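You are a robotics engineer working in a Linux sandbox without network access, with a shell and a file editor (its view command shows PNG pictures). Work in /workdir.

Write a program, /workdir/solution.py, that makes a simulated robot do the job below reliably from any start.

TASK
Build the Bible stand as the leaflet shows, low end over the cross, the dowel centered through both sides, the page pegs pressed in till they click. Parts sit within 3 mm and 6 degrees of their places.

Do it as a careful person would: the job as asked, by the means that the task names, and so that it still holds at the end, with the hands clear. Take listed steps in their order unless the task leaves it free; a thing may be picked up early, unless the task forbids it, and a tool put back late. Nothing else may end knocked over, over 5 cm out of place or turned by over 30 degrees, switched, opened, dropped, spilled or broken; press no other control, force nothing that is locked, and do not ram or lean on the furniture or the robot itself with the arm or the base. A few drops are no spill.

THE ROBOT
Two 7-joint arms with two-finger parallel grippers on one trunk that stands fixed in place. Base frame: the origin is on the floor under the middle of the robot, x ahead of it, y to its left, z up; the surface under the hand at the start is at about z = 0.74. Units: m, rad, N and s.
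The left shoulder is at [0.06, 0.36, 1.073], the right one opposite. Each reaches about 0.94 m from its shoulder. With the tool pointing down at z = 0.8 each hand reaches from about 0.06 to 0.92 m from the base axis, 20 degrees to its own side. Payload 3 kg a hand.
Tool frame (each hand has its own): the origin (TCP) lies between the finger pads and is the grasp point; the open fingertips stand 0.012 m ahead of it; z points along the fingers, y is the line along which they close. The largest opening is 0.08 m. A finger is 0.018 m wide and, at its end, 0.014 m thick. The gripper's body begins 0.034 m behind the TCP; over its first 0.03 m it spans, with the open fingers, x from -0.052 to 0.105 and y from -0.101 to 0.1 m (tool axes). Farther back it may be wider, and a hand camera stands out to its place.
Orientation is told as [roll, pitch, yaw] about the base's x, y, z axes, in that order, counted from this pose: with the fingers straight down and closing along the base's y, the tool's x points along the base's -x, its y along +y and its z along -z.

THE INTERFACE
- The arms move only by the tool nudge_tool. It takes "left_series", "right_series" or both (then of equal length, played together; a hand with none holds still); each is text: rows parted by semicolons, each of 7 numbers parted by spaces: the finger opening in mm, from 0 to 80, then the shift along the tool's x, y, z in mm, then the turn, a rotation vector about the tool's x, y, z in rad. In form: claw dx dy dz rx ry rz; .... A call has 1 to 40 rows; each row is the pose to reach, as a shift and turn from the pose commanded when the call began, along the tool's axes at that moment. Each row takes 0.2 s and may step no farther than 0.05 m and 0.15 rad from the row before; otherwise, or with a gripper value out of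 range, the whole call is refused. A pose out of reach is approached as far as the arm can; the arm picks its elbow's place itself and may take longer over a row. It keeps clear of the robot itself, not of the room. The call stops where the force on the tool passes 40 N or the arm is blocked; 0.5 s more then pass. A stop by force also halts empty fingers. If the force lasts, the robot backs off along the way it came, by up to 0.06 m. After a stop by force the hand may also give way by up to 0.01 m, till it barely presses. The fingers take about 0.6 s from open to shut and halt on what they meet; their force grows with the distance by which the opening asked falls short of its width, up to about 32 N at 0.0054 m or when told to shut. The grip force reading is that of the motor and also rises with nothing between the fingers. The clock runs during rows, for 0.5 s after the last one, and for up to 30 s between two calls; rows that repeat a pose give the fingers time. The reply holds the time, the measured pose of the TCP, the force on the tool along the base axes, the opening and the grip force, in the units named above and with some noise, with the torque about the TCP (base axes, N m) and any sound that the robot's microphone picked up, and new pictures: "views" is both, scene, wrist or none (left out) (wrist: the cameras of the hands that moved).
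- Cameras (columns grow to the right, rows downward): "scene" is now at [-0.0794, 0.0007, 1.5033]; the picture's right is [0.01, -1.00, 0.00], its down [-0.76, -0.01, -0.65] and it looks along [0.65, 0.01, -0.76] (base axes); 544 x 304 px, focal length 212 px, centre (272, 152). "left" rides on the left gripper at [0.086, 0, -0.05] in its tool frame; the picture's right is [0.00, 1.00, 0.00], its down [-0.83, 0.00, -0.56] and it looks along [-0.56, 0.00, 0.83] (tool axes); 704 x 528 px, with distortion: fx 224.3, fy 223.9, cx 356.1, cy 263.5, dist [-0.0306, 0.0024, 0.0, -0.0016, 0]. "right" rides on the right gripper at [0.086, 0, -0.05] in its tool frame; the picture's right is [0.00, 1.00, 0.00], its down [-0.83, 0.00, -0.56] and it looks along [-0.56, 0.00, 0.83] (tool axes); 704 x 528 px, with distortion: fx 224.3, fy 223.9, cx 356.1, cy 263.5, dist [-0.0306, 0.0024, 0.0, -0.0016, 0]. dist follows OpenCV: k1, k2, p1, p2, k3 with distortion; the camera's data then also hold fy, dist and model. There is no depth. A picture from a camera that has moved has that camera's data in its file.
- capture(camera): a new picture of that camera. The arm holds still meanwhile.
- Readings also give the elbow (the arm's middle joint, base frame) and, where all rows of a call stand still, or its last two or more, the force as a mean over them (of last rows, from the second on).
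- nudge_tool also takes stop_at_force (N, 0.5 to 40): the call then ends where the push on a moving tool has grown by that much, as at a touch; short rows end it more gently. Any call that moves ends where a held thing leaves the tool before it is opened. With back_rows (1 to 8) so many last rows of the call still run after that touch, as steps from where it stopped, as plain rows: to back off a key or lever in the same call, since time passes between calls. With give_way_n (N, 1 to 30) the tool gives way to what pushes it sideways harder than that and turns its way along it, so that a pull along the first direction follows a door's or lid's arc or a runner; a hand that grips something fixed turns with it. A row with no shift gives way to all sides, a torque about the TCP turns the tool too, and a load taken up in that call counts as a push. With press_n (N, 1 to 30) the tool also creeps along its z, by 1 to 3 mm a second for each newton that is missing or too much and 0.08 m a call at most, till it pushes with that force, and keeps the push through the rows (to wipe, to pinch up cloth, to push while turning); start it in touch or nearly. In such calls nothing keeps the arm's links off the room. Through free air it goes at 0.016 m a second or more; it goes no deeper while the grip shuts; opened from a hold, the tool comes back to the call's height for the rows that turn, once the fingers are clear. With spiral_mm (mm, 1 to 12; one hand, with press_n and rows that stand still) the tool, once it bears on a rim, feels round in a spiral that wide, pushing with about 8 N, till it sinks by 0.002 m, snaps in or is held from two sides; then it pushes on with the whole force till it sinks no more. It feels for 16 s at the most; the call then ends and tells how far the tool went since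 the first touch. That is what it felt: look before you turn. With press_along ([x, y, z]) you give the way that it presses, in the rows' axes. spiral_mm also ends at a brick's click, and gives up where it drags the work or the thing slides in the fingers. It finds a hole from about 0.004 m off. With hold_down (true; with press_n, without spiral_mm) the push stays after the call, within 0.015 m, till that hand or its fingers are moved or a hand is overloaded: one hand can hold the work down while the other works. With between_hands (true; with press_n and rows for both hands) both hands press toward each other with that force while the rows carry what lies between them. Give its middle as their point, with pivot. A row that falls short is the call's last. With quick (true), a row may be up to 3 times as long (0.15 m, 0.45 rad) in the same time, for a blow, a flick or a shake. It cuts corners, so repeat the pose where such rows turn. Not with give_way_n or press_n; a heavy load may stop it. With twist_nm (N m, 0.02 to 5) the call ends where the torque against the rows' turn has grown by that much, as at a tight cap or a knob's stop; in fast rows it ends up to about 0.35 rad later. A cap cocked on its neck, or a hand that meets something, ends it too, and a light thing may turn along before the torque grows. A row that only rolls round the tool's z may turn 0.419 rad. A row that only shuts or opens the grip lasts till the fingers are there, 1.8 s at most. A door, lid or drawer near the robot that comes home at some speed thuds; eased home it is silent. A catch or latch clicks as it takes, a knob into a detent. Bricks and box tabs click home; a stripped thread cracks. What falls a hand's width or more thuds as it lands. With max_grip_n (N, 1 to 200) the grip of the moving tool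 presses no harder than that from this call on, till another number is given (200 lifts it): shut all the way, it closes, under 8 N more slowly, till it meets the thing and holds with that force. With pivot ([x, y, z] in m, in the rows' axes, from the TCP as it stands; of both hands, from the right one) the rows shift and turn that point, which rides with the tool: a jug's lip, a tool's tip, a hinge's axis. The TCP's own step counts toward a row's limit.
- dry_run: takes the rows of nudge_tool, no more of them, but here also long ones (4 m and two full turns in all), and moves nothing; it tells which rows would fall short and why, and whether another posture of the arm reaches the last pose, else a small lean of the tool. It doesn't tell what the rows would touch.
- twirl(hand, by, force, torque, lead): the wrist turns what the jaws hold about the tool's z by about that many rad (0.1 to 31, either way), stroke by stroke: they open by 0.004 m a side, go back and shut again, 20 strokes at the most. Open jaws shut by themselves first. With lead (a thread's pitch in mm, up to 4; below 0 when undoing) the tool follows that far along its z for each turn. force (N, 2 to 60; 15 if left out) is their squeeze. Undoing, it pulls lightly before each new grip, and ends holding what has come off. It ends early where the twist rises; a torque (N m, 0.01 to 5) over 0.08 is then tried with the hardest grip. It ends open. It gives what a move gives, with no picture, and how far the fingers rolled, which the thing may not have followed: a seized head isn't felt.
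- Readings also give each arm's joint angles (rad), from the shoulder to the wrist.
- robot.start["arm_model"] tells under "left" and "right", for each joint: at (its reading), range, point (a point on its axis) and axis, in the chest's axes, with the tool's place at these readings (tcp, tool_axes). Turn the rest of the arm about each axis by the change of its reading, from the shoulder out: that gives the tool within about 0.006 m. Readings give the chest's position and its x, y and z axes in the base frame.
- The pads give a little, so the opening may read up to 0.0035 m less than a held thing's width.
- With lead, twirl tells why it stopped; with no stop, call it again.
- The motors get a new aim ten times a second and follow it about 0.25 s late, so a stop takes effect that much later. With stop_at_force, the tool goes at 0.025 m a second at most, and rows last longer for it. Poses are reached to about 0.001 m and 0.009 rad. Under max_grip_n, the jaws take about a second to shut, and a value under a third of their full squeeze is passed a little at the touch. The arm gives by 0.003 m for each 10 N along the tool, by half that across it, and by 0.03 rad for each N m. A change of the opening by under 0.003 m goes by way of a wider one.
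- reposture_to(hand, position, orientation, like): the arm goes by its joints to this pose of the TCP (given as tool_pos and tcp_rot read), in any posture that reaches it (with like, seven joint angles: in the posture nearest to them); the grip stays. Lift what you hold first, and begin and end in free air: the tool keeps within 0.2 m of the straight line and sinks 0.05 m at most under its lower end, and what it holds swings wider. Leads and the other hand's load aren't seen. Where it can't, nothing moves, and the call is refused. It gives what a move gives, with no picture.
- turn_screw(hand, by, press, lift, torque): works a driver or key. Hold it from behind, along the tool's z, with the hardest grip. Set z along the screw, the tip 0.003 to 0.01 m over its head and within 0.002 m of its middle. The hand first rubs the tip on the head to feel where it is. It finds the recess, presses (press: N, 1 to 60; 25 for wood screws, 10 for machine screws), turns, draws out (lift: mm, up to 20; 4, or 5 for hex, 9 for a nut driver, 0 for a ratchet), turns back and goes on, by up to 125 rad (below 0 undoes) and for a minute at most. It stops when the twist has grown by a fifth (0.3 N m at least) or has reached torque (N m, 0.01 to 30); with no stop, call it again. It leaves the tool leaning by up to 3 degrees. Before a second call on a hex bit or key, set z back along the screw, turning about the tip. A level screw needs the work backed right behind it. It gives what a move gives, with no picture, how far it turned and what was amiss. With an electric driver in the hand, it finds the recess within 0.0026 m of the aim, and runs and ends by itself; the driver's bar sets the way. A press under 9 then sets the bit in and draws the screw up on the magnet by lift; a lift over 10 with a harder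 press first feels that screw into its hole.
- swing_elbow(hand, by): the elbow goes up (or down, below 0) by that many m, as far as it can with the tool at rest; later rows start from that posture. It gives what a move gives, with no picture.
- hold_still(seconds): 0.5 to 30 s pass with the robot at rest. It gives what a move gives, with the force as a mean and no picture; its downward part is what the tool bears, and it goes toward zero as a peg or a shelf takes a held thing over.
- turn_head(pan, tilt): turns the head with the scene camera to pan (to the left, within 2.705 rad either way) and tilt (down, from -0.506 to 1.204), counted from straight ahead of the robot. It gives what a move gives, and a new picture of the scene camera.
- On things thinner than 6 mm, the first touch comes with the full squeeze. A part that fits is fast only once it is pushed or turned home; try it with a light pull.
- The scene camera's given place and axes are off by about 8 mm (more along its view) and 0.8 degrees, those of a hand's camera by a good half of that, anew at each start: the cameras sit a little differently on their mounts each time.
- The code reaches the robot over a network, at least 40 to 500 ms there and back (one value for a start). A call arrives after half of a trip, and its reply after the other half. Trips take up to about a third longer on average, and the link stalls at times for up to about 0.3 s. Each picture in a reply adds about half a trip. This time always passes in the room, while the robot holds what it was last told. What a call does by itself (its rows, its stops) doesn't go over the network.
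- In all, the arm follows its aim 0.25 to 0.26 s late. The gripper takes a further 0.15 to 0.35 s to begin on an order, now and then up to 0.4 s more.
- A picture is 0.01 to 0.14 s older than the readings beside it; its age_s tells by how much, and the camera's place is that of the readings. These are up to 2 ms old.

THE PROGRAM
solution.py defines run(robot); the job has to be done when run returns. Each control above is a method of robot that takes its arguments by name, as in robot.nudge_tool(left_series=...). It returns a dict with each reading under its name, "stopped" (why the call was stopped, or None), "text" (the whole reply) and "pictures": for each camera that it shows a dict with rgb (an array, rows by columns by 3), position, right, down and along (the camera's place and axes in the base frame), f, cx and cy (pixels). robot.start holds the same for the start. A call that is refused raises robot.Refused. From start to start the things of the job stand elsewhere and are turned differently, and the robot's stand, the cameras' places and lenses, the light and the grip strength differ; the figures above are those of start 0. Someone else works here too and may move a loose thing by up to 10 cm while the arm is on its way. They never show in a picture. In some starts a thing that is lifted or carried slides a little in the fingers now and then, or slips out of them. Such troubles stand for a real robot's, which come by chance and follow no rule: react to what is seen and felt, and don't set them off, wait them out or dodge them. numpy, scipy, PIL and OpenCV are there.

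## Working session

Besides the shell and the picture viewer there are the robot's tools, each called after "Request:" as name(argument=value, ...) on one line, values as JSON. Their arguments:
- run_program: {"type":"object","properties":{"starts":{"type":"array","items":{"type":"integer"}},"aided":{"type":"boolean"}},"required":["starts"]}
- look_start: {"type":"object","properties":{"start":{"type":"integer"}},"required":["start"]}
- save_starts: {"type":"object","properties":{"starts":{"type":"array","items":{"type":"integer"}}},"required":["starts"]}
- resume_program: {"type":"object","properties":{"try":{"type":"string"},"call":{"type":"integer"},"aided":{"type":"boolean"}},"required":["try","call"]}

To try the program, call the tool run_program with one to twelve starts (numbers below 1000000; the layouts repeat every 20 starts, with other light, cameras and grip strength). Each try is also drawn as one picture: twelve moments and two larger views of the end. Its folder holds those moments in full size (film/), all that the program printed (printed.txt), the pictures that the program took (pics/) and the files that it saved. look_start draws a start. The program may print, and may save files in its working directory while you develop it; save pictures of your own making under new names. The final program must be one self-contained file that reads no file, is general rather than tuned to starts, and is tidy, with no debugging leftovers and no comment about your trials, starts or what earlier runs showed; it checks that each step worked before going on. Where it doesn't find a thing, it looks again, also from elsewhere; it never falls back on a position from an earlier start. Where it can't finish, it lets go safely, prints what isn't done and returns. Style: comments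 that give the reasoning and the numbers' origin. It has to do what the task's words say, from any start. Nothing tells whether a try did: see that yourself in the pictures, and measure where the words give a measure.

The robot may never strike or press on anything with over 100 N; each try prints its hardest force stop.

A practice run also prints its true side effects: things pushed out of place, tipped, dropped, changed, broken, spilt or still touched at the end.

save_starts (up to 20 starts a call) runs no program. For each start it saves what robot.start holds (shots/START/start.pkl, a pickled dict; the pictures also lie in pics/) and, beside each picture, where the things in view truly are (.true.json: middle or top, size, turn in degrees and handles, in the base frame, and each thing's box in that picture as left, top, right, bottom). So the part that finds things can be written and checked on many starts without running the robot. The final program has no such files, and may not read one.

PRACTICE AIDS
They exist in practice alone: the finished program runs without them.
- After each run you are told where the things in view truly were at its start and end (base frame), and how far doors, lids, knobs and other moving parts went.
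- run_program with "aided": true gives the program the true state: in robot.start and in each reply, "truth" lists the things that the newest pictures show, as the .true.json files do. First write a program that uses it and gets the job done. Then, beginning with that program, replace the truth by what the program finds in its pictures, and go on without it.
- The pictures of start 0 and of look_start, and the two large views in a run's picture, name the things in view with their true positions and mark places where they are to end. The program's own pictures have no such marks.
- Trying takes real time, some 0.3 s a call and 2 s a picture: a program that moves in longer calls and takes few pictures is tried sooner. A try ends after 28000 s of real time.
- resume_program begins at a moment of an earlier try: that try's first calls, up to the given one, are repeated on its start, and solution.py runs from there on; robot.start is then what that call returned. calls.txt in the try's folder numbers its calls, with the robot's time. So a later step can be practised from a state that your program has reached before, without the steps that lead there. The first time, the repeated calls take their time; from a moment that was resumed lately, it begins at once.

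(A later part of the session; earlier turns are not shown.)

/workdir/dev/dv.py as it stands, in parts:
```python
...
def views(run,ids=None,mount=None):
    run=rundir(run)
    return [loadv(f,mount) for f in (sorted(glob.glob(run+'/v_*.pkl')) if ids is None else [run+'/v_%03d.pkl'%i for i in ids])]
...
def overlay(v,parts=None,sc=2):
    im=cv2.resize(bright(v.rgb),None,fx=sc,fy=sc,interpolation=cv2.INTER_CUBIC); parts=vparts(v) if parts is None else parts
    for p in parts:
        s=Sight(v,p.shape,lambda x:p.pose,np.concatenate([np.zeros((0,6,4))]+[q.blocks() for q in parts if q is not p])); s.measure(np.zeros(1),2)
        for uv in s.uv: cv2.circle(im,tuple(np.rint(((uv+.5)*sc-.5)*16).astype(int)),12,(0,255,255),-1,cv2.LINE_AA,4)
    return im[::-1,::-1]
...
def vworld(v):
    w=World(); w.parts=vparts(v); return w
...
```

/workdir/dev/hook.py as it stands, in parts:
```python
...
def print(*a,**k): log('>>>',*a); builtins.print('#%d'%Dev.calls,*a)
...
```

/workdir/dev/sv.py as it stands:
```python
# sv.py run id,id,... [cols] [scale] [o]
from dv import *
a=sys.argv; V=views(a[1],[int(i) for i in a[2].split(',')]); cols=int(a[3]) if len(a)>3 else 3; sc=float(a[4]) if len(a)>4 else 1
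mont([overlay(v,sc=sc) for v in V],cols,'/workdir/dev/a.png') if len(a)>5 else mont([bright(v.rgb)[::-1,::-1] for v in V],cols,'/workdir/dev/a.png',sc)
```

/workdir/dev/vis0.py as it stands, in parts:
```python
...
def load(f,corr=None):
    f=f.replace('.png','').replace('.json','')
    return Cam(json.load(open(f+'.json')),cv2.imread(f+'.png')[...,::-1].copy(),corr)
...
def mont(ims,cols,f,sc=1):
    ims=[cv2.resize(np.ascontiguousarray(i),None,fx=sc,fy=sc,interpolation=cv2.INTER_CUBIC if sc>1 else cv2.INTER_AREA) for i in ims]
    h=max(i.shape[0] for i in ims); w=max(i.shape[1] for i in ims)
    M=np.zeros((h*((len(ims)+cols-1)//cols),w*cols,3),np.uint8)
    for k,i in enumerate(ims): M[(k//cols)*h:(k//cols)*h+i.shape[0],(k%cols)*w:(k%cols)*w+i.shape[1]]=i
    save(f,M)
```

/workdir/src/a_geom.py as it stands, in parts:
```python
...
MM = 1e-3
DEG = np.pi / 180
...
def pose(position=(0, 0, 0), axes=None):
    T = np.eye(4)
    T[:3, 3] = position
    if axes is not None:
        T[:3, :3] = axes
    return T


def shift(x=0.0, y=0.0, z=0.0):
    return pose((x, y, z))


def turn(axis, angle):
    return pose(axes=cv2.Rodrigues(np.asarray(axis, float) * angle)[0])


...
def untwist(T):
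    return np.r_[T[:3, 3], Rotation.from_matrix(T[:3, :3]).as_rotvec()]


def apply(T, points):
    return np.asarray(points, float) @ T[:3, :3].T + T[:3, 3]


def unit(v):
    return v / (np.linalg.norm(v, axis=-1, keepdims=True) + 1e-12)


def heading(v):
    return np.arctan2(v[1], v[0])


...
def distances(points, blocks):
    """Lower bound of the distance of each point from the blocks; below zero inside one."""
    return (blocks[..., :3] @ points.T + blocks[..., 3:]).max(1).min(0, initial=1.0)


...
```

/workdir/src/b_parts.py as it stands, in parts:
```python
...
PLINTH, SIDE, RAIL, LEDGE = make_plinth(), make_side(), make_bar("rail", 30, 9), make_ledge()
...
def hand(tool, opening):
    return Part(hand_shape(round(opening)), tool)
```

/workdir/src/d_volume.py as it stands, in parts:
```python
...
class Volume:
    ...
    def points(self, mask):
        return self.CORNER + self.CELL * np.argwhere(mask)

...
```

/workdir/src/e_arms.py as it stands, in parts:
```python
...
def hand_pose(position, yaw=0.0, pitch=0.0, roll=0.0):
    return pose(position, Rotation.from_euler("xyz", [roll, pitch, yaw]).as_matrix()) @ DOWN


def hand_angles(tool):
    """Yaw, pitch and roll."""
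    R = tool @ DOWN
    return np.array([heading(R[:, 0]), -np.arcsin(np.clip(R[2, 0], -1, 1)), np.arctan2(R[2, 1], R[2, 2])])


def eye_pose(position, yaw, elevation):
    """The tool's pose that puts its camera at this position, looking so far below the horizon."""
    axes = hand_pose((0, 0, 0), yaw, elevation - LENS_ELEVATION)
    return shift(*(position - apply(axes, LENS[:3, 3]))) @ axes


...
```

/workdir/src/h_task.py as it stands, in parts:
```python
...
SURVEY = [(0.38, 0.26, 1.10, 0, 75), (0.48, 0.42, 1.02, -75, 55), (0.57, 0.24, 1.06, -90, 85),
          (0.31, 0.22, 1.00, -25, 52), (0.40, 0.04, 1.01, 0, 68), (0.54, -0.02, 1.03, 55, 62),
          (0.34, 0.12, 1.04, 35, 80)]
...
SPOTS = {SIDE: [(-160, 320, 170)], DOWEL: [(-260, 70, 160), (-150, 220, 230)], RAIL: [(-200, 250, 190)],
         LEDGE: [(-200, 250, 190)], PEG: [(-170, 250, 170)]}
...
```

View /workdir/dev/a.png

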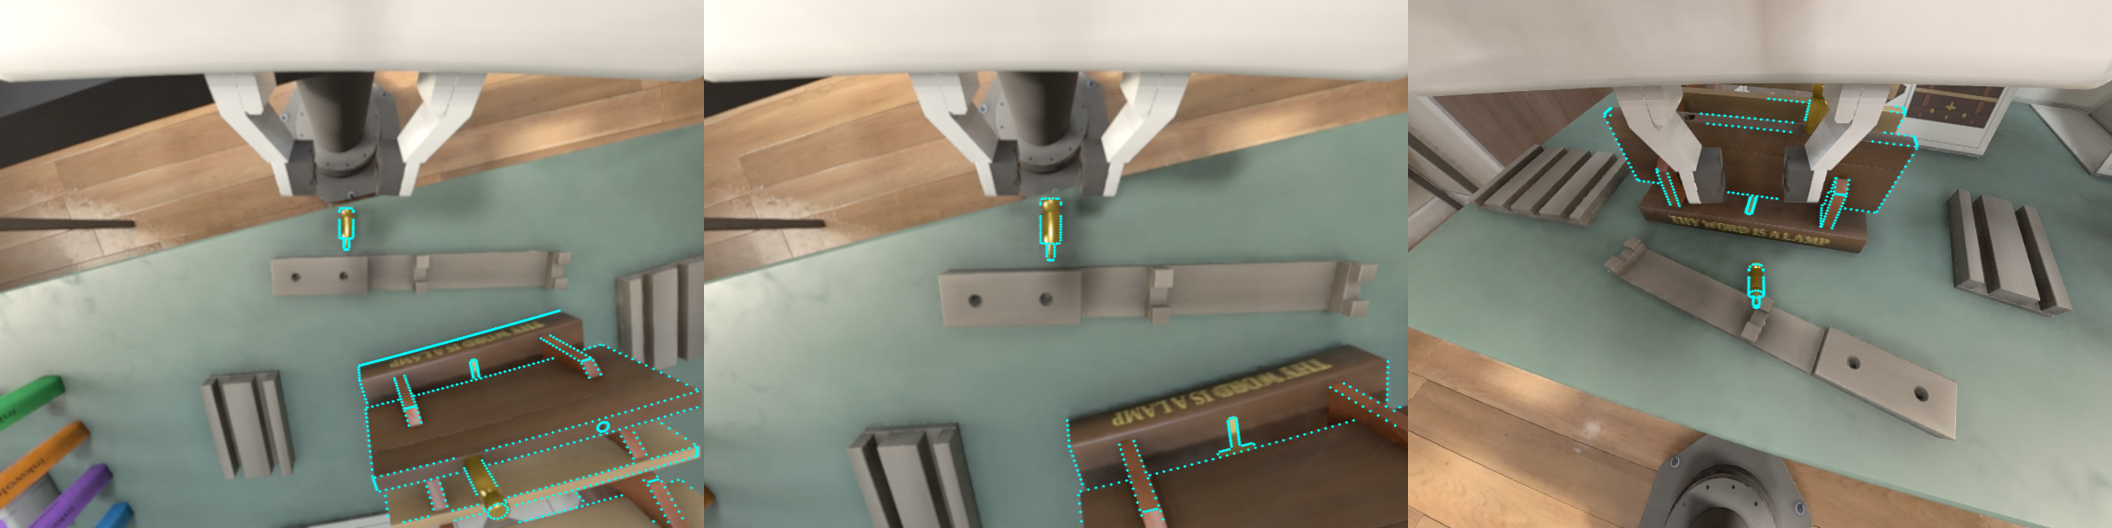

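View /workdir/runs/019_start14/film.png

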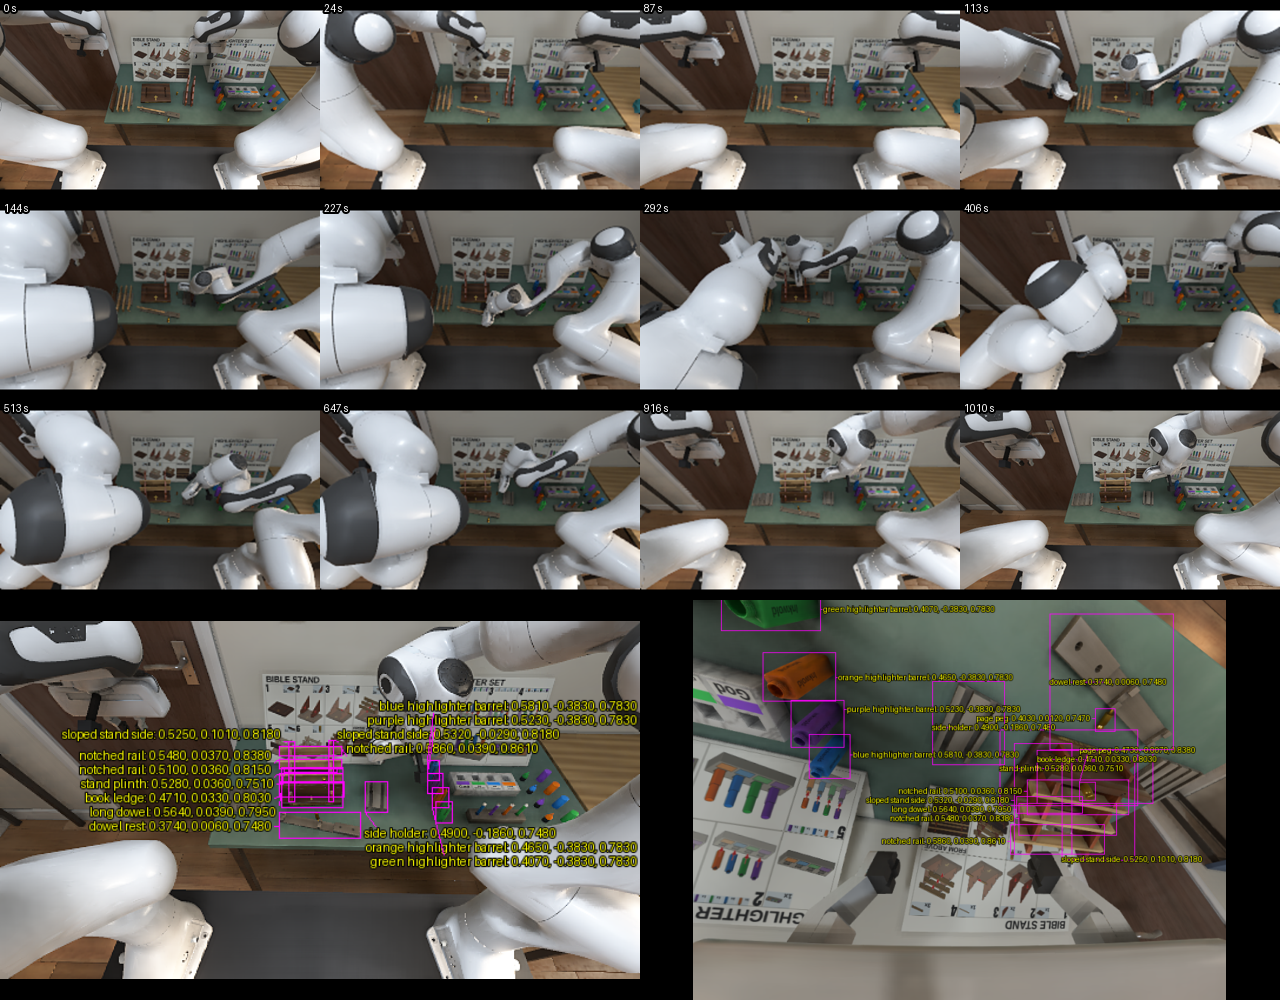

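```bash
cd /workdir; grep -n "peg sup" runs/019_start*/log.txt | awk -F: '$2<16' | cut -c1-170; cat dev/build.sh; cat dev/x3.py | head -40
```

```text
runs/019_start10/log.txt:12:    peg sup 0.69 [ 558.59 -134.73  749.96] [   0.77    0.58 -102.22] truth err 0.5 tilt 0
runs/019_start10/log.txt:13:    peg sup 0.74 [ 667.29 -134.17  750.03] [   1.39    1.03 -137.87] truth err 0.9 tilt 0
runs/019_start11/log.txt:12:    peg sup 0.74 [432.18 103.77 749.98] [ -0.85  -1.5  103.11] truth err 0.5 tilt 0
runs/019_start11/log.txt:13:    peg sup 0.74 [ 500.78 -265.65  750.12] [-0.33 -0.77 12.06] truth err 1.0 tilt 0
runs/019_start12/log.txt:12:    peg sup 0.74 [276.15 -26.19 749.64] [-0.51 -1.14 98.69] truth err 0.4 tilt 0
runs/019_start12/log.txt:13:    peg sup 0.73 [267.87 147.14 749.63] [ 0.61 -0.67 61.71] truth err 0.2 tilt 0
runs/019_start13/log.txt:12:    peg sup 0.80 [287.98  32.3  750.08] [ 0.24 -1.36 -0.7 ] truth err 0.9 tilt 0
runs/019_start13/log.txt:13:    peg sup 0.79 [ 457.21 -152.07  750.09] [-0.85 -0.22 31.85] truth err 0.3 tilt 0
runs/019_start14/log.txt:12:    peg sup 0.67 [330.53 -50.64 745.62] [  89.13   -0.06 -103.29] truth err 0.6 tilt 90
runs/019_start14/log.txt:13:    peg sup 0.74 [ 518.55 -110.69  749.54] [  0.96   0.14 -78.79] truth err 0.6 tilt 0
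runs/019_start15/log.txt:12:    peg sup 0.74 [290.16 185.2  749.42] [  0.25  -2.08 112.76] truth err 1.2 tilt 0
runs/019_start15/log.txt:13:    peg sup 0.76 [ 510.97 -211.88  749.11] [ -1.95  -0.24 162.05] truth err 0.8 tilt 0
runs/019_start16/log.txt:12:    peg sup 0.78 [ 400.55 -169.01  749.87] [ -0.78   0.67 175.85] truth err 1.0 tilt 0
runs/019_start16/log.txt:13:    peg sup 0.77 [ 630.35 -135.98  749.84] [  1.47  -0.41 -38.44] truth err 0.9 tilt 0
runs/019_start17/log.txt:12:    peg sup 0.74 [417.63  48.23 749.93] [ 0.25 -1.02 -3.69] truth err 0.5 tilt 0
runs/019_start17/log.txt:13:    peg sup 0.73 [312.93  75.19 749.89] [   0.75    1.53 -100.14] truth err 0.2 tilt 0
runs/019_start18/log.txt:12:    peg sup 0.73 [315.67  43.38 750.22] [ 0.66 -0.55 92.96] truth err 0.8 tilt 0
runs/019_start18/log.txt:13:    peg sup 0.70 [ 387.62 -307.74  750.57] [-0.48  0.54 75.65] truth err 1.1 tilt 0
runs/019_start19/log.txt:12:    peg sup 0.76 [417.29 261.68 749.05] [ 1.95  0.09 -5.88] truth err 1.0 tilt 0
runs/019_start19/log.txt:13:    peg sup 0.77 [637.28 -49.   750.17] [-1.62  0.02 74.94] truth err 1.0 tilt 0
runs/019_start8/log.txt:12:    peg sup 0.80 [ 396.39 -261.98  749.71] [   0.12    0.59 -163.18] truth err 0.3 tilt 0
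runs/019_start8/log.txt:13:    peg sup 0.80 [ 642.07 -335.61  749.17] [   0.9     0.23 -102.97] truth err 0.8 tilt 0
runs/019_start9/log.txt:12:    peg sup 0.73 [558.47 148.35 749.31] [  1.36  -0.94 -16.39] truth err 0.7 tilt 0
runs/019_start9/log.txt:13:    peg sup 0.77 [332.73 146.64 749.91] [ 0.81 -0.19 11.38] truth err 0.5 tilt 0
#!/bin/bash
cd /workdir; cat src/[a-z]_*.py "$@" > solution.py; python3 -m py_compile solution.py && wc -l solution.py
np.set_printoptions(suppress=True,linewidth=220,precision=3)
def rows(arm,poses): return "; ".join(f"{arm.opening:.1f} "+" ".join(f"{v:.4f}" for v in untwist(inv(arm.tool)@T)/[MM,MM,MM,1,1,1]) for T in poses)
def run(robot):
    L,R=Arm(robot,'left'),Arm(robot,'right')
    def dry(tag,arm,*goals):
        P=arm.path(goals,.045); P=P[::-1][::1+len(P)//38][::-1]
        try: r=robot.dry_run(**{arm.name+'_series':rows(arm,P)})
        except Exception as e: print(tag,'EXC',e); return
        print(tag,len(P),{k:v for k,v in r.items() if k in('stopped',) or not k.startswith(('left_','right_','text','chest','head','pictures'))},'|',r['text'][:600].replace('\n',' / '))
    L.move(hand_pose((.40,.42,1.1))); R.move(hand_pose((.40,-.42,1.1)))
    dry('easy',L,hand_pose((.45,.2,1.0)))
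    dry('far',L,hand_pose((1.1,.2,1.0)))
    dry('yaw',L,hand_pose((.45,.2,1.0),150*DEG))
    dry('into other',L,hand_pose((.40,-.40,1.1)))
    # two hands across a rail
    L.opening=R.opening=30
    L.move(hand_pose((.45,0,1.0),0,0,-45*DEG))
    print('left',L.tool[:3,3],np.degrees(hand_angles(L.tool)),L.tool[:3,2])
    for dx in (.12,.09,.075,.06,.05,-.05,-.06,-.075,-.09,-.12):
        g=hand_pose((.45+dx,0,1.0),0,0,45*DEG); dry('dx %.3f'%dx,R,g@shift(z=-.1),g)
    g=hand_pose((.45-.075,0,1.0),0,0,45*DEG)
    try: R.move(g@shift(z=-.1),g)
    except Trouble as e: print(e)
    print('right',R.tool[:3,3],R.text)
    robot.capture(camera='scene'); robot.capture(camera='right'); robot.capture(camera='left')
    R.move(R.tool@shift(z=-.1),hand_pose((.40,-.42,1.1)))
    # two hands along a dowel
    L.move(hand_pose((.55,0.01,1.05),-90*DEG,0,-12*DEG))
    for dy in (.18,.15,.134,.12,.11):
        g=hand_pose((.55,.01-dy,1.05),90*DEG,0,12*DEG); dry('dy %.3f'%dy,R,shift(y=-.1)@g,g)
    g=hand_pose((.55,.01-.134,1.05),90*DEG,0,12*DEG)
    try: R.move(shift(y=-.1)@g,g)
    except Trouble as e: print(e)
    print('right',R.tool[:3,3],R.tool[:3,2],L.tool[:3,2],R.text)
    robot.capture(camera='scene')
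```

```bash
cd /workdir/dev; cat > kin.py <<'EOF'
from dv import *
ST=pickle.load(open('/workdir/shots/0/start.pkl','rb'))
CH=pose(ST['chest position'],np.array(ST['chest axes']).T)
def fk(name,q):
    m=ST['arm_model'][name]; T=CH.copy(); pts=[]
    for a,at,p,ax in zip(q,m['at'],m['point'],m['axis']):
        pts.append(apply(T,p)); T=T@shift(*p)@turn(unit(np.array(ax)),a-at)@shift(*-np.array(p))
    return T@pose(m['tcp'],np.array(m['tool_axes']).T),np.array(pts)
def ik(name,goal,q3=0,q0=None):
    m=ST['arm_model'][name]; lo,hi=np.array(m['range']).T; s=1 if name=='left' else -1
    q0=np.array(m['at']) if q0 is None else q0
    def r(q): return np.r_[untwist(inv(goal)@fk(name,q)[0])*[10,10,10,1,1,1],0.03*(q[2]-q3)]
    f=least_squares(r,np.clip(q0,lo+.01,hi-.01),bounds=(lo,hi)); return f.x,np.abs(f.fun[:6]).max()
if __name__=='__main__':
    for n in ('left','right'):
        print(fk(n,ST[n+'_joint angles'])[0],ST[n+'_tool_pos'])
    for name,s in (('left',1),('right',-1)):
        print(name)
        def show(tag,T):
            q,e=ik(name,T); print('%-22s'%tag,'ypr',np.degrees(hand_angles(T)).round(),'q',q,'err %.3f'%e,'elbow',fk(name,q)[1][3],'wrist',fk(name,q)[1][4])
        show('park',hand_pose((0.40,0.42*s,1.1)))
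        for x,y,z,yaw,el in SURVEY: show('survey',eye_pose(np.array([x,y*s,z]),yaw*s*DEG,el*DEG))
        for px,py in ((.47,-.13),(.49,0),(.47,.08),(.64,.08)):
            for k,sp in SPOTS.items():
                for spot in sp:
                    if k in (LEDGE,) : continue
                    eye,target=apply(shift(px,py,.762),np.array([spot,(0,0,55)])*[MM,s*MM,MM])
                    show('%s %.2f %.2f'%(k.name,px,py),eye_pose(eye,heading(target-eye),np.arcsin(unit(eye-target)[2])))
EOF
python3 kin.py
```

```text
[[-1.   -0.   -0.    0.49]
 [-0.    1.    0.    0.2 ]
 [ 0.    0.   -1.    1.06]
 [ 0.    0.    0.    1.  ]] [0.4863, 0.2002, 1.0555]
[[-1.   -0.   -0.    0.55]
 [-0.    1.   -0.   -0.21]
 [ 0.   -0.   -1.    1.05]
 [ 0.    0.    0.    1.  ]] [0.5473, -0.2113, 1.0555]
left
park                   ypr [ 0. -0.  0.] q [-0.17 -0.66 -0.    2.61 -0.    1.19 -0.17] err 0.000 elbow [-0.07  0.34  1.37] wrist [0.31 0.4  1.31]
survey                 ypr [ 0. 19.  0.] q [ 0.22 -0.2   0.    2.38  0.08  1.29  0.19] err 0.000 elbow [0.08 0.36 1.4 ] wrist [0.43 0.28 1.25]
survey                 ypr [-75.  -1.   0.] q [ 0.05 -0.17 -0.    2.54  0.02  0.76 -1.27] err 0.000 elbow [0.09 0.36 1.4 ] wrist [0.41 0.34 1.18]
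survey                 ypr [-90.  29.   0.] q [ 0.46  0.21  0.    2.05 -0.49  1.17 -0.85] err 0.000 elbow [0.19 0.29 1.36] wrist [0.5  0.14 1.18]
survey                 ypr [-25.  -4.  -0.] q [ 0.49 -0.37  0.    2.81 -0.01  0.63  0.06] err 0.000 elbow [0.03 0.38 1.4 ] wrist [0.3  0.23 1.16]
survey                 ypr [ 0. 12.  0.] q [0.62 0.18 0.   2.16 0.15 0.98 0.53] err 0.000 elbow [0.17 0.28 1.37] wrist [0.44 0.08 1.16]
survey                 ypr [55.  6.  0.] q [ 0.51  0.3  -0.    1.93  0.14  0.92  1.39] err 0.000 elbow [0.21 0.27 1.35] wrist [0.52 0.1  1.18]
survey                 ypr [35. 24.  0.] q [ 0.42 -0.19  0.    2.58  0.43  1.02  0.76] err 0.000 elbow [0.08 0.35 1.4 ] wrist [0.37 0.22 1.17]
side 0.47 -0.13        ypr [-63. -38.   0.] q [ 0.86 -0.3   0.    2.83  1.8   0.16 -2.01] err 0.000 elbow [0.05 0.37 1.4 ] wrist [0.24 0.15 1.13]
dowel 0.47 -0.13       ypr [-15. -34.  -0.] q [ 1.09  0.05  0.    2.49 -1.21  0.46  1.91] err 0.000 elbow [0.1  0.27 1.38] wrist [0.24 0.02 1.12]
dowel 0.47 -0.13       ypr [-56. -22.   0.] q [ 0.85 -0.19  0.    2.7   0.19  0.25 -0.29] err 0.000 elbow [0.07 0.34 1.4 ] wrist [0.27 0.12 1.14]
rail 0.47 -0.13        ypr [-51. -33.   0.] q [ 1.13 -0.21  0.    2.83  1.28 -0.13 -1.08] err 0.000 elbow [0.07 0.35 1.4 ] wrist [0.18 0.11 1.11]
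peg 0.47 -0.13         ypr [-56. -35.  -0.] q [ 1.02 -0.09  0.    2.61  2.05 -0.03 -2.01] err 0.000 elbow [0.09 0.31 1.39] wrist [0.24 0.07 1.13]
side 0.49 0.00         ypr [-63. -38.   0.] q [ 0.36 -0.52  0.    3.03  1.32  0.45 -1.93] err 0.000 elbow [-0.02  0.39  1.39] wrist [0.25 0.29 1.13]
dowel 0.49 0.00        ypr [-15. -34.  -0.] q [ 0.82 -0.2   0.    2.78 -1.47  0.3   1.93] err 0.000 elbow [0.07 0.35 1.4 ] wrist [0.26 0.15 1.12]
dowel 0.49 0.00        ypr [-56. -22.   0.] q [ 0.6  -0.41  0.    2.89  0.44  0.33 -0.77] err 0.000 elbow [0.02 0.39 1.4 ] wrist [0.27 0.22 1.15]
rail 0.49 0.00         ypr [-51. -33.   0.] q [ 0.54 -0.53  0.24  3.04  1.36  0.19 -1.42] err 0.001 elbow [-0.03  0.39  1.39] wrist [0.21 0.21 1.12]
peg 0.49 0.00          ypr [-56. -35.  -0.] q [ 0.69 -0.36  0.    2.92  1.6   0.16 -1.84] err 0.000 elbow [0.03 0.38 1.4 ] wrist [0.25 0.2  1.12]
side 0.47 0.08         ypr [-63. -38.   0.] q [-1.07 -1.13  1.03  3.04  1.53  1.57 -2.2 ] err 0.036 elbow [-0.01  0.09  1.25] wrist [0.26 0.36 1.14]
dowel 0.47 0.08        ypr [-15. -34.  -0.] q [ 0.64 -0.43  0.    3.01 -1.57  0.21  1.88] err 0.000 elbow [0.01 0.39 1.39] wrist [0.24 0.23 1.12]
dowel 0.47 0.08        ypr [-56. -22.   0.] q [ 0.4  -0.63  0.    3.03  0.48  0.46 -0.97] err 0.000 elbow [-0.05  0.41  1.38] wrist [0.25 0.28 1.15]
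rail 0.47 0.08         ypr [-51. -33.   0.] q [-0.85 -1.55  1.13  3.04  1.57  1.75 -1.65] err 0.134 elbow [-0.09  0.07  1.11] wrist [0.24 0.28 1.16]
peg 0.47 0.08          ypr [-56. -35.  -0.] q [-0.62 -0.96  0.99  3.04  1.56  1.14 -1.82] err 0.072 elbow [-0.09  0.17  1.29] wrist [0.25 0.29 1.13]
side 0.64 0.08         ypr [-63. -38.   0.] q [-0.   -0.08 -0.    2.58  1.15  0.65 -2.07] err 0.000 elbow [0.12 0.36 1.39] wrist [0.41 0.36 1.13]
dowel 0.64 0.08        ypr [-15. -34.  -0.] q [ 0.36  0.01  0.    2.54 -1.78  0.06  1.86] err 0.000 elbow [0.14 0.33 1.39] wrist [0.4  0.23 1.11]
dowel 0.64 0.08        ypr [-56. -22.   0.] q [ 0.27 -0.08  0.    2.51  0.57  0.47 -1.19] err 0.000 elbow [0.11 0.35 1.39] wrist [0.42 0.26 1.16]
rail 0.64 0.08         ypr [-51. -33.   0.] q [ 0.26 -0.17  0.    2.68  1.16  0.36 -1.69] err 0.000 elbow [0.09 0.35 1.4 ] wrist [0.37 0.28 1.14]
peg 0.64 0.08          ypr [-56. -35.  -0.] q [ 0.23 -0.06  0.    2.59  1.26  0.42 -1.88] err 0.000 elbow [0.12 0.35 1.39] wrist [0.4  0.28 1.13]
right
park                   ypr [ 0. -0.  0.] q [-0.18 -0.67 -0.    2.62  0.    1.19 -0.17] err 0.000 elbow [-0.07 -0.34  1.37] wrist [ 0.31 -0.4   1.31]
survey                 ypr [ 0. 19.  0.] q [ 0.22 -0.2   0.    2.38  0.08  1.29  0.19] err 0.000 elbow [ 0.08 -0.36  1.4 ] wrist [ 0.43 -0.28  1.25]
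survey                 ypr [75. -1. -0.] q [ 0.05 -0.17 -0.    2.55  0.02  0.76 -1.27] err 0.000 elbow [ 0.09 -0.36  1.4 ] wrist [ 0.41 -0.34  1.18]
survey                 ypr [90. 29.  0.] q [ 0.46  0.21  0.    2.05 -0.49  1.17 -0.85] err 0.000 elbow [ 0.19 -0.29  1.36] wrist [ 0.5  -0.14  1.18]
survey                 ypr [25. -4.  0.] q [ 0.49 -0.37  0.    2.81 -0.01  0.63  0.06] err 0.000 elbow [ 0.03 -0.38  1.4 ] wrist [ 0.3  -0.23  1.16]
survey                 ypr [ 0. 12.  0.] q [0.62 0.18 0.   2.16 0.15 0.98 0.53] err 0.000 elbow [ 0.17 -0.28  1.37] wrist [ 0.44 -0.08  1.16]
survey                 ypr [-55.   6.   0.] q [ 0.51  0.3  -0.    1.93  0.14  0.92  1.39] err 0.000 elbow [ 0.21 -0.27  1.35] wrist [ 0.52 -0.1   1.18]
survey                 ypr [-35.  24.   0.] q [ 0.42 -0.19  0.    2.58  0.43  1.02  0.76] err 0.000 elbow [ 0.08 -0.35  1.4 ] wrist [ 0.37 -0.22  1.17]
side 0.47 -0.13        ypr [ 63. -38.   0.] q [-0.72 -0.68  0.47  3.04  1.18  1.07 -2.24] err 0.004 elbow [-0.02 -0.24  1.36] wrist [ 0.26 -0.41  1.14]
dowel 0.47 -0.13       ypr [ 15. -34.   0.] q [ 1.61 -1.   -1.09  3.04 -1.56  1.08  1.54] err 0.148 elbow [ 0.14 -0.6   1.28] wrist [ 0.24 -0.25  1.12]
dowel 0.47 -0.13       ypr [ 56. -22.   0.] q [ 0.12 -0.7   0.14  3.04  0.65  0.6  -1.24] err 0.001 elbow [-0.08 -0.37  1.37] wrist [ 0.25 -0.31  1.16]
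rail 0.47 -0.13        ypr [ 51. -33.  -0.] q [-1.17 -1.68  1.14  3.04  1.57  2.03 -1.88] err 0.147 elbow [ 0.   -0.04  1.07] wrist [ 0.25 -0.33  1.16]
peg 0.47 -0.13         ypr [ 56. -35.   0.] q [-0.97 -1.16  1.07  3.04  1.56  1.48 -1.99] err 0.083 elbow [-0.04 -0.09  1.24] wrist [ 0.26 -0.33  1.14]
side 0.49 0.00         ypr [ 63. -38.   0.] q [ 0.36 -0.53  0.    3.03  1.32  0.45 -1.93] err 0.000 elbow [-0.02 -0.39  1.39] wrist [ 0.25 -0.29  1.13]
dowel 0.49 0.00        ypr [ 15. -34.   0.] q [ 0.82 -0.2   0.    2.78 -1.46  0.31  1.93] err 0.000 elbow [ 0.07 -0.35  1.4 ] wrist [ 0.26 -0.15  1.12]
dowel 0.49 0.00        ypr [ 56. -22.  -0.] q [ 0.6  -0.42  0.    2.89  0.44  0.33 -0.76] err 0.000 elbow [ 0.02 -0.39  1.4 ] wrist [ 0.27 -0.22  1.15]
rail 0.49 0.00         ypr [ 51. -33.  -0.] q [ 0.52 -0.53  0.26  3.04  1.37  0.19 -1.42] err 0.001 elbow [-0.03 -0.39  1.39] wrist [ 0.21 -0.21  1.12]
peg 0.49 0.00          ypr [ 56. -35.   0.] q [ 0.69 -0.36  0.    2.92  1.6   0.16 -1.84] err 0.000 elbow [ 0.03 -0.38  1.4 ] wrist [ 0.25 -0.2   1.12]
side 0.47 0.08         ypr [ 63. -38.   0.] q [ 0.72 -0.43  0.    2.96  1.62  0.23 -1.93] err 0.000 elbow [ 0.02 -0.4   1.39] wrist [ 0.23 -0.21  1.13]
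dowel 0.47 0.08        ypr [ 15. -34.   0.] q [ 1.02 -0.06  0.    2.62 -1.29  0.42  1.93] err 0.000 elbow [ 0.09 -0.31  1.39] wrist [ 0.24 -0.07  1.12]
dowel 0.47 0.08        ypr [ 56. -22.  -0.] q [ 0.78 -0.3   0.    2.81  0.28  0.26 -0.45] err 0.000 elbow [ 0.05 -0.37  1.4 ] wrist [ 0.26 -0.16  1.14]
rail 0.47 0.08         ypr [ 51. -33.  -0.] q [ 1.05 -0.34  0.    2.93  1.35 -0.09 -1.22] err 0.000 elbow [ 0.05 -0.38  1.4 ] wrist [ 0.18 -0.15  1.11]
peg 0.47 0.08          ypr [ 56. -35.   0.] q [ 0.94 -0.21  0.    2.75  1.94  0.02 -1.96] err 0.000 elbow [ 0.07 -0.35  1.4 ] wrist [ 0.24 -0.12  1.13]
side 0.64 0.08         ypr [ 63. -38.   0.] q [ 0.42  0.    0.    2.51  1.36  0.41 -1.92] err 0.000 elbow [ 0.14 -0.33  1.39] wrist [ 0.4  -0.21  1.13]
dowel 0.64 0.08        ypr [ 15. -34.   0.] q [ 0.71  0.2   0.    2.32 -1.29  0.26  1.65] err 0.000 elbow [ 0.17 -0.27  1.37] wrist [ 0.39 -0.08  1.1 ]
dowel 0.64 0.08        ypr [ 56. -22.  -0.] q [ 0.56  0.08  0.    2.35  0.42  0.39 -0.78] err 0.000 elbow [ 0.15 -0.3   1.38] wrist [ 0.42 -0.14  1.15]
rail 0.64 0.08         ypr [ 51. -33.  -0.] q [ 0.65  0.    0.    2.53  1.19  0.14 -1.4 ] err 0.000 elbow [ 0.13 -0.31  1.39] wrist [ 0.36 -0.14  1.12]
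peg 0.64 0.08          ypr [ 56. -35.   0.] q [ 0.61  0.09  0.    2.43  1.37  0.21 -1.67] err 0.000 elbow [ 0.15 -0.3   1.38] wrist [ 0.39 -0.13  1.12]
```

```bash
cd /workdir/dev; cat > t23.py <<'EOF'
from dv import *
import glob
def near(w,T,op):
    H=hand(T,op)
    for p in w.parts:
        P=apply(inv(T),p.points()); d=distances(P,H.shape.blocks); i=d.argmin()
        if d[i]<.02: print('  ',p.shape.name,p.seat and p.seat.name,'gap %.1f'%(d[i]*1e3),'at tool',P[i]*1e3)
v=views('/workdir/runs/019_start14',[153])[0]; w=vworld(v); T=v.d['tools']['left']; print(T[:3,3],np.degrees(hand_angles(T)))
for dz in (0,.02,.04,.06,.09): print(dz); near(w,shift(z=-dz)@shift(.003,.001)@T,28)
print('19')
v=views('/workdir/runs/019_start19',[114])[0]; w=vworld(v); T=v.d['tools']['right']; print(T[:3,3],np.degrees(hand_angles(T)))
for dz in (0,.012,.016,.03): print(dz); near(w,T@shift(z=dz),28)
print('14 first')
v=views('/workdir/runs/019_start14',[110])[0]; w=vworld(v); T=v.d['tools']['right']; print(T[:3,3],np.degrees(hand_angles(T)))
for dz in (0,.03): print(dz, hand(T@shift(z=dz),28).points()[:,2].min()); near(w,T@shift(z=dz),28)
EOF
python3 t23.py; python3 sv.py /workdir/runs/019_start19 113,114 2 1.3 o; grep -A12 "fingers do not get" /workdir/runs/019_start19/log.txt | grep -v "truth err" | cut -c1-200;  grep "pick.*peg" /workdir/runs/019_start19/log.txt
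```

```text
[0.41 0.01 0.84] [14.44  3.04 -0.4 ]
0
0.02
   peg right peg gap 14.4 at tool [-54.56 -32.44 -30.99]
0.04
   ledge ledge gap 12.0 at tool [-61.47  28.24 -30.01]
   peg right peg gap 13.1 at tool [-54.15 -31.1  -29.48]
0.06
   side right side gap 15.6 at tool [-36.14 -64.45 -18.4 ]
   ledge ledge gap -1.4 at tool [-51.58 -15.22 -49.29]
   peg right peg gap 13.2 at tool [-53.09 -31.24 -49.45]
0.09
   plinth None gap 17.5 at tool [-28.55 -57.03  -9.73]
   side right side gap 8.9 at tool [-30.85 -63.85 -44.28]
   ledge ledge gap -2.6 at tool [-49.99 -15.43 -79.25]
   peg right peg gap 4.5 at tool [ -49.22  -33.74 -103.5 ]
   peg None gap 6.1 at tool [-6.26 -7.86  7.41]
19
[ 0.64 -0.07  0.79] [104.11 -29.39  -1.72]
0
   rail top rail gap 14.5 at tool [-67.49 -20.73 -30.26]
   peg None gap 12.6 at tool [-1.84  2.42 24.11]
0.012
   rail middle rail gap 16.1 at tool [-67.8   16.89 -25.89]
   rail top rail gap 10.3 at tool [-63.27 -19.03 -34.1 ]
   peg None gap 8.1 at tool [-4.64 -5.89 15.83]
0.016
   rail middle rail gap 14.8 at tool [-67.8   16.89 -29.89]
   rail top rail gap 10.3 at tool [-63.27 -19.03 -38.1 ]
   peg None gap 8.1 at tool [-4.64 -5.89 11.83]
0.03
   plinth None gap 8.8 at tool [-17.83 -35.48  20.27]
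   rail middle rail gap 9.1 at tool [-62.12  17.19 -33.81]
   rail top rail gap 10.3 at tool [-63.27 -19.03 -52.1 ]
   peg None gap 8.1 at tool [-4.64 -5.89 -2.17]
14 first
[ 0.3  -0.04  0.78] [166.39  44.18  -0.4 ]
0 0.762237480786151
   peg None gap 15.3 at tool [-9.66  0.07 26.83]
0.03 0.7407215826704264
   peg None gap 7.5 at tool [ 2.94 -6.45 16.45]
>>> At the left peg: the fingers do not get to the peg.
== survey  (call 397, t=930) wall 1642 cpu 235
  review [('plinth', '0.85', True), ('side', '0.73', True), ('side', '0.72', True), ('rail', '0.87', True), ('rail', '0.82', True), ('rail', '0.80', True), ('dowel', '0.66', True), ('ledge', '0.70', T
  find_all v115-128 9s missing {}
  pick 4.3s left peg tcp [417.25 261.   769.04] ypr [-17.07   0.47   1.9 ] held at [ 0.  0. 20.] cost 0.0 open 28 crowd 0.0
  pick 4.0s right peg tcp [637.21 -50.79 769.65] ypr [104.08 -29.21  -1.62] held at [-2.    0.   19.46] cost 7.5 open 28 crowd 21.7
  pick 3.9s left peg tcp [636.68 -50.73 770.04] ypr [ 79.56 -29.54   0.04] held at [-2.    0.   19.46] cost 7.5 open 28 crowd 22.0
```

View /workdir/dev/a.png

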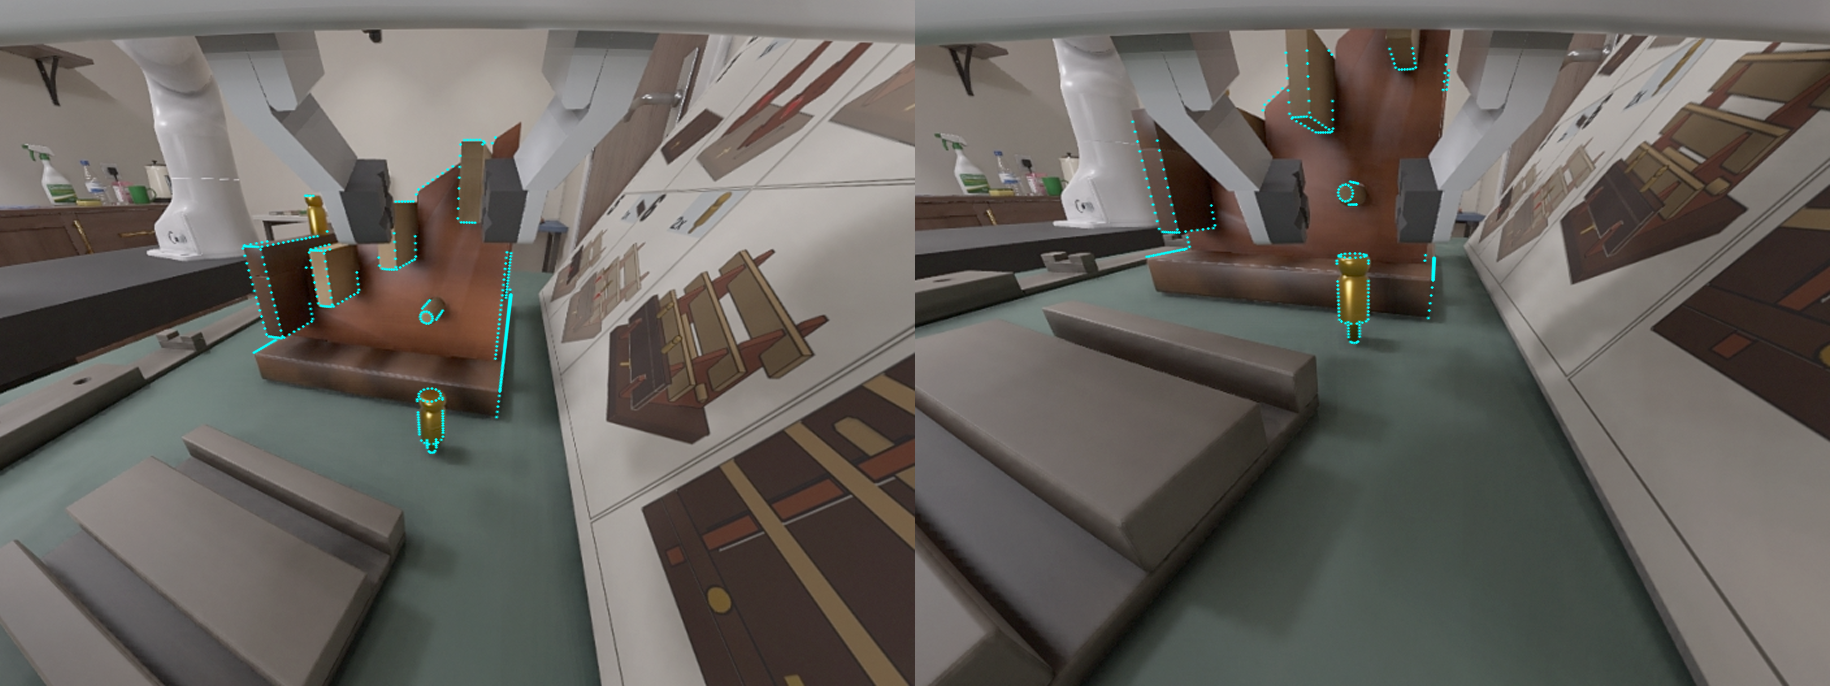

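```bash
cd /workdir/dev; python3 sv.py /workdir/runs/019_start12 113,114,115,116,117,118 3 1 o; cp a.png b.png; python3 - <<'EOF'
from dv import *
V=views('/workdir/runs/019_start13',[86,87,88,89])+views('/workdir/runs/019_start12',[25,26])
mont([overlay(v,sc=1) for v in V],3,'/workdir/dev/a.png')
EOF
```

```text
(no output)
```

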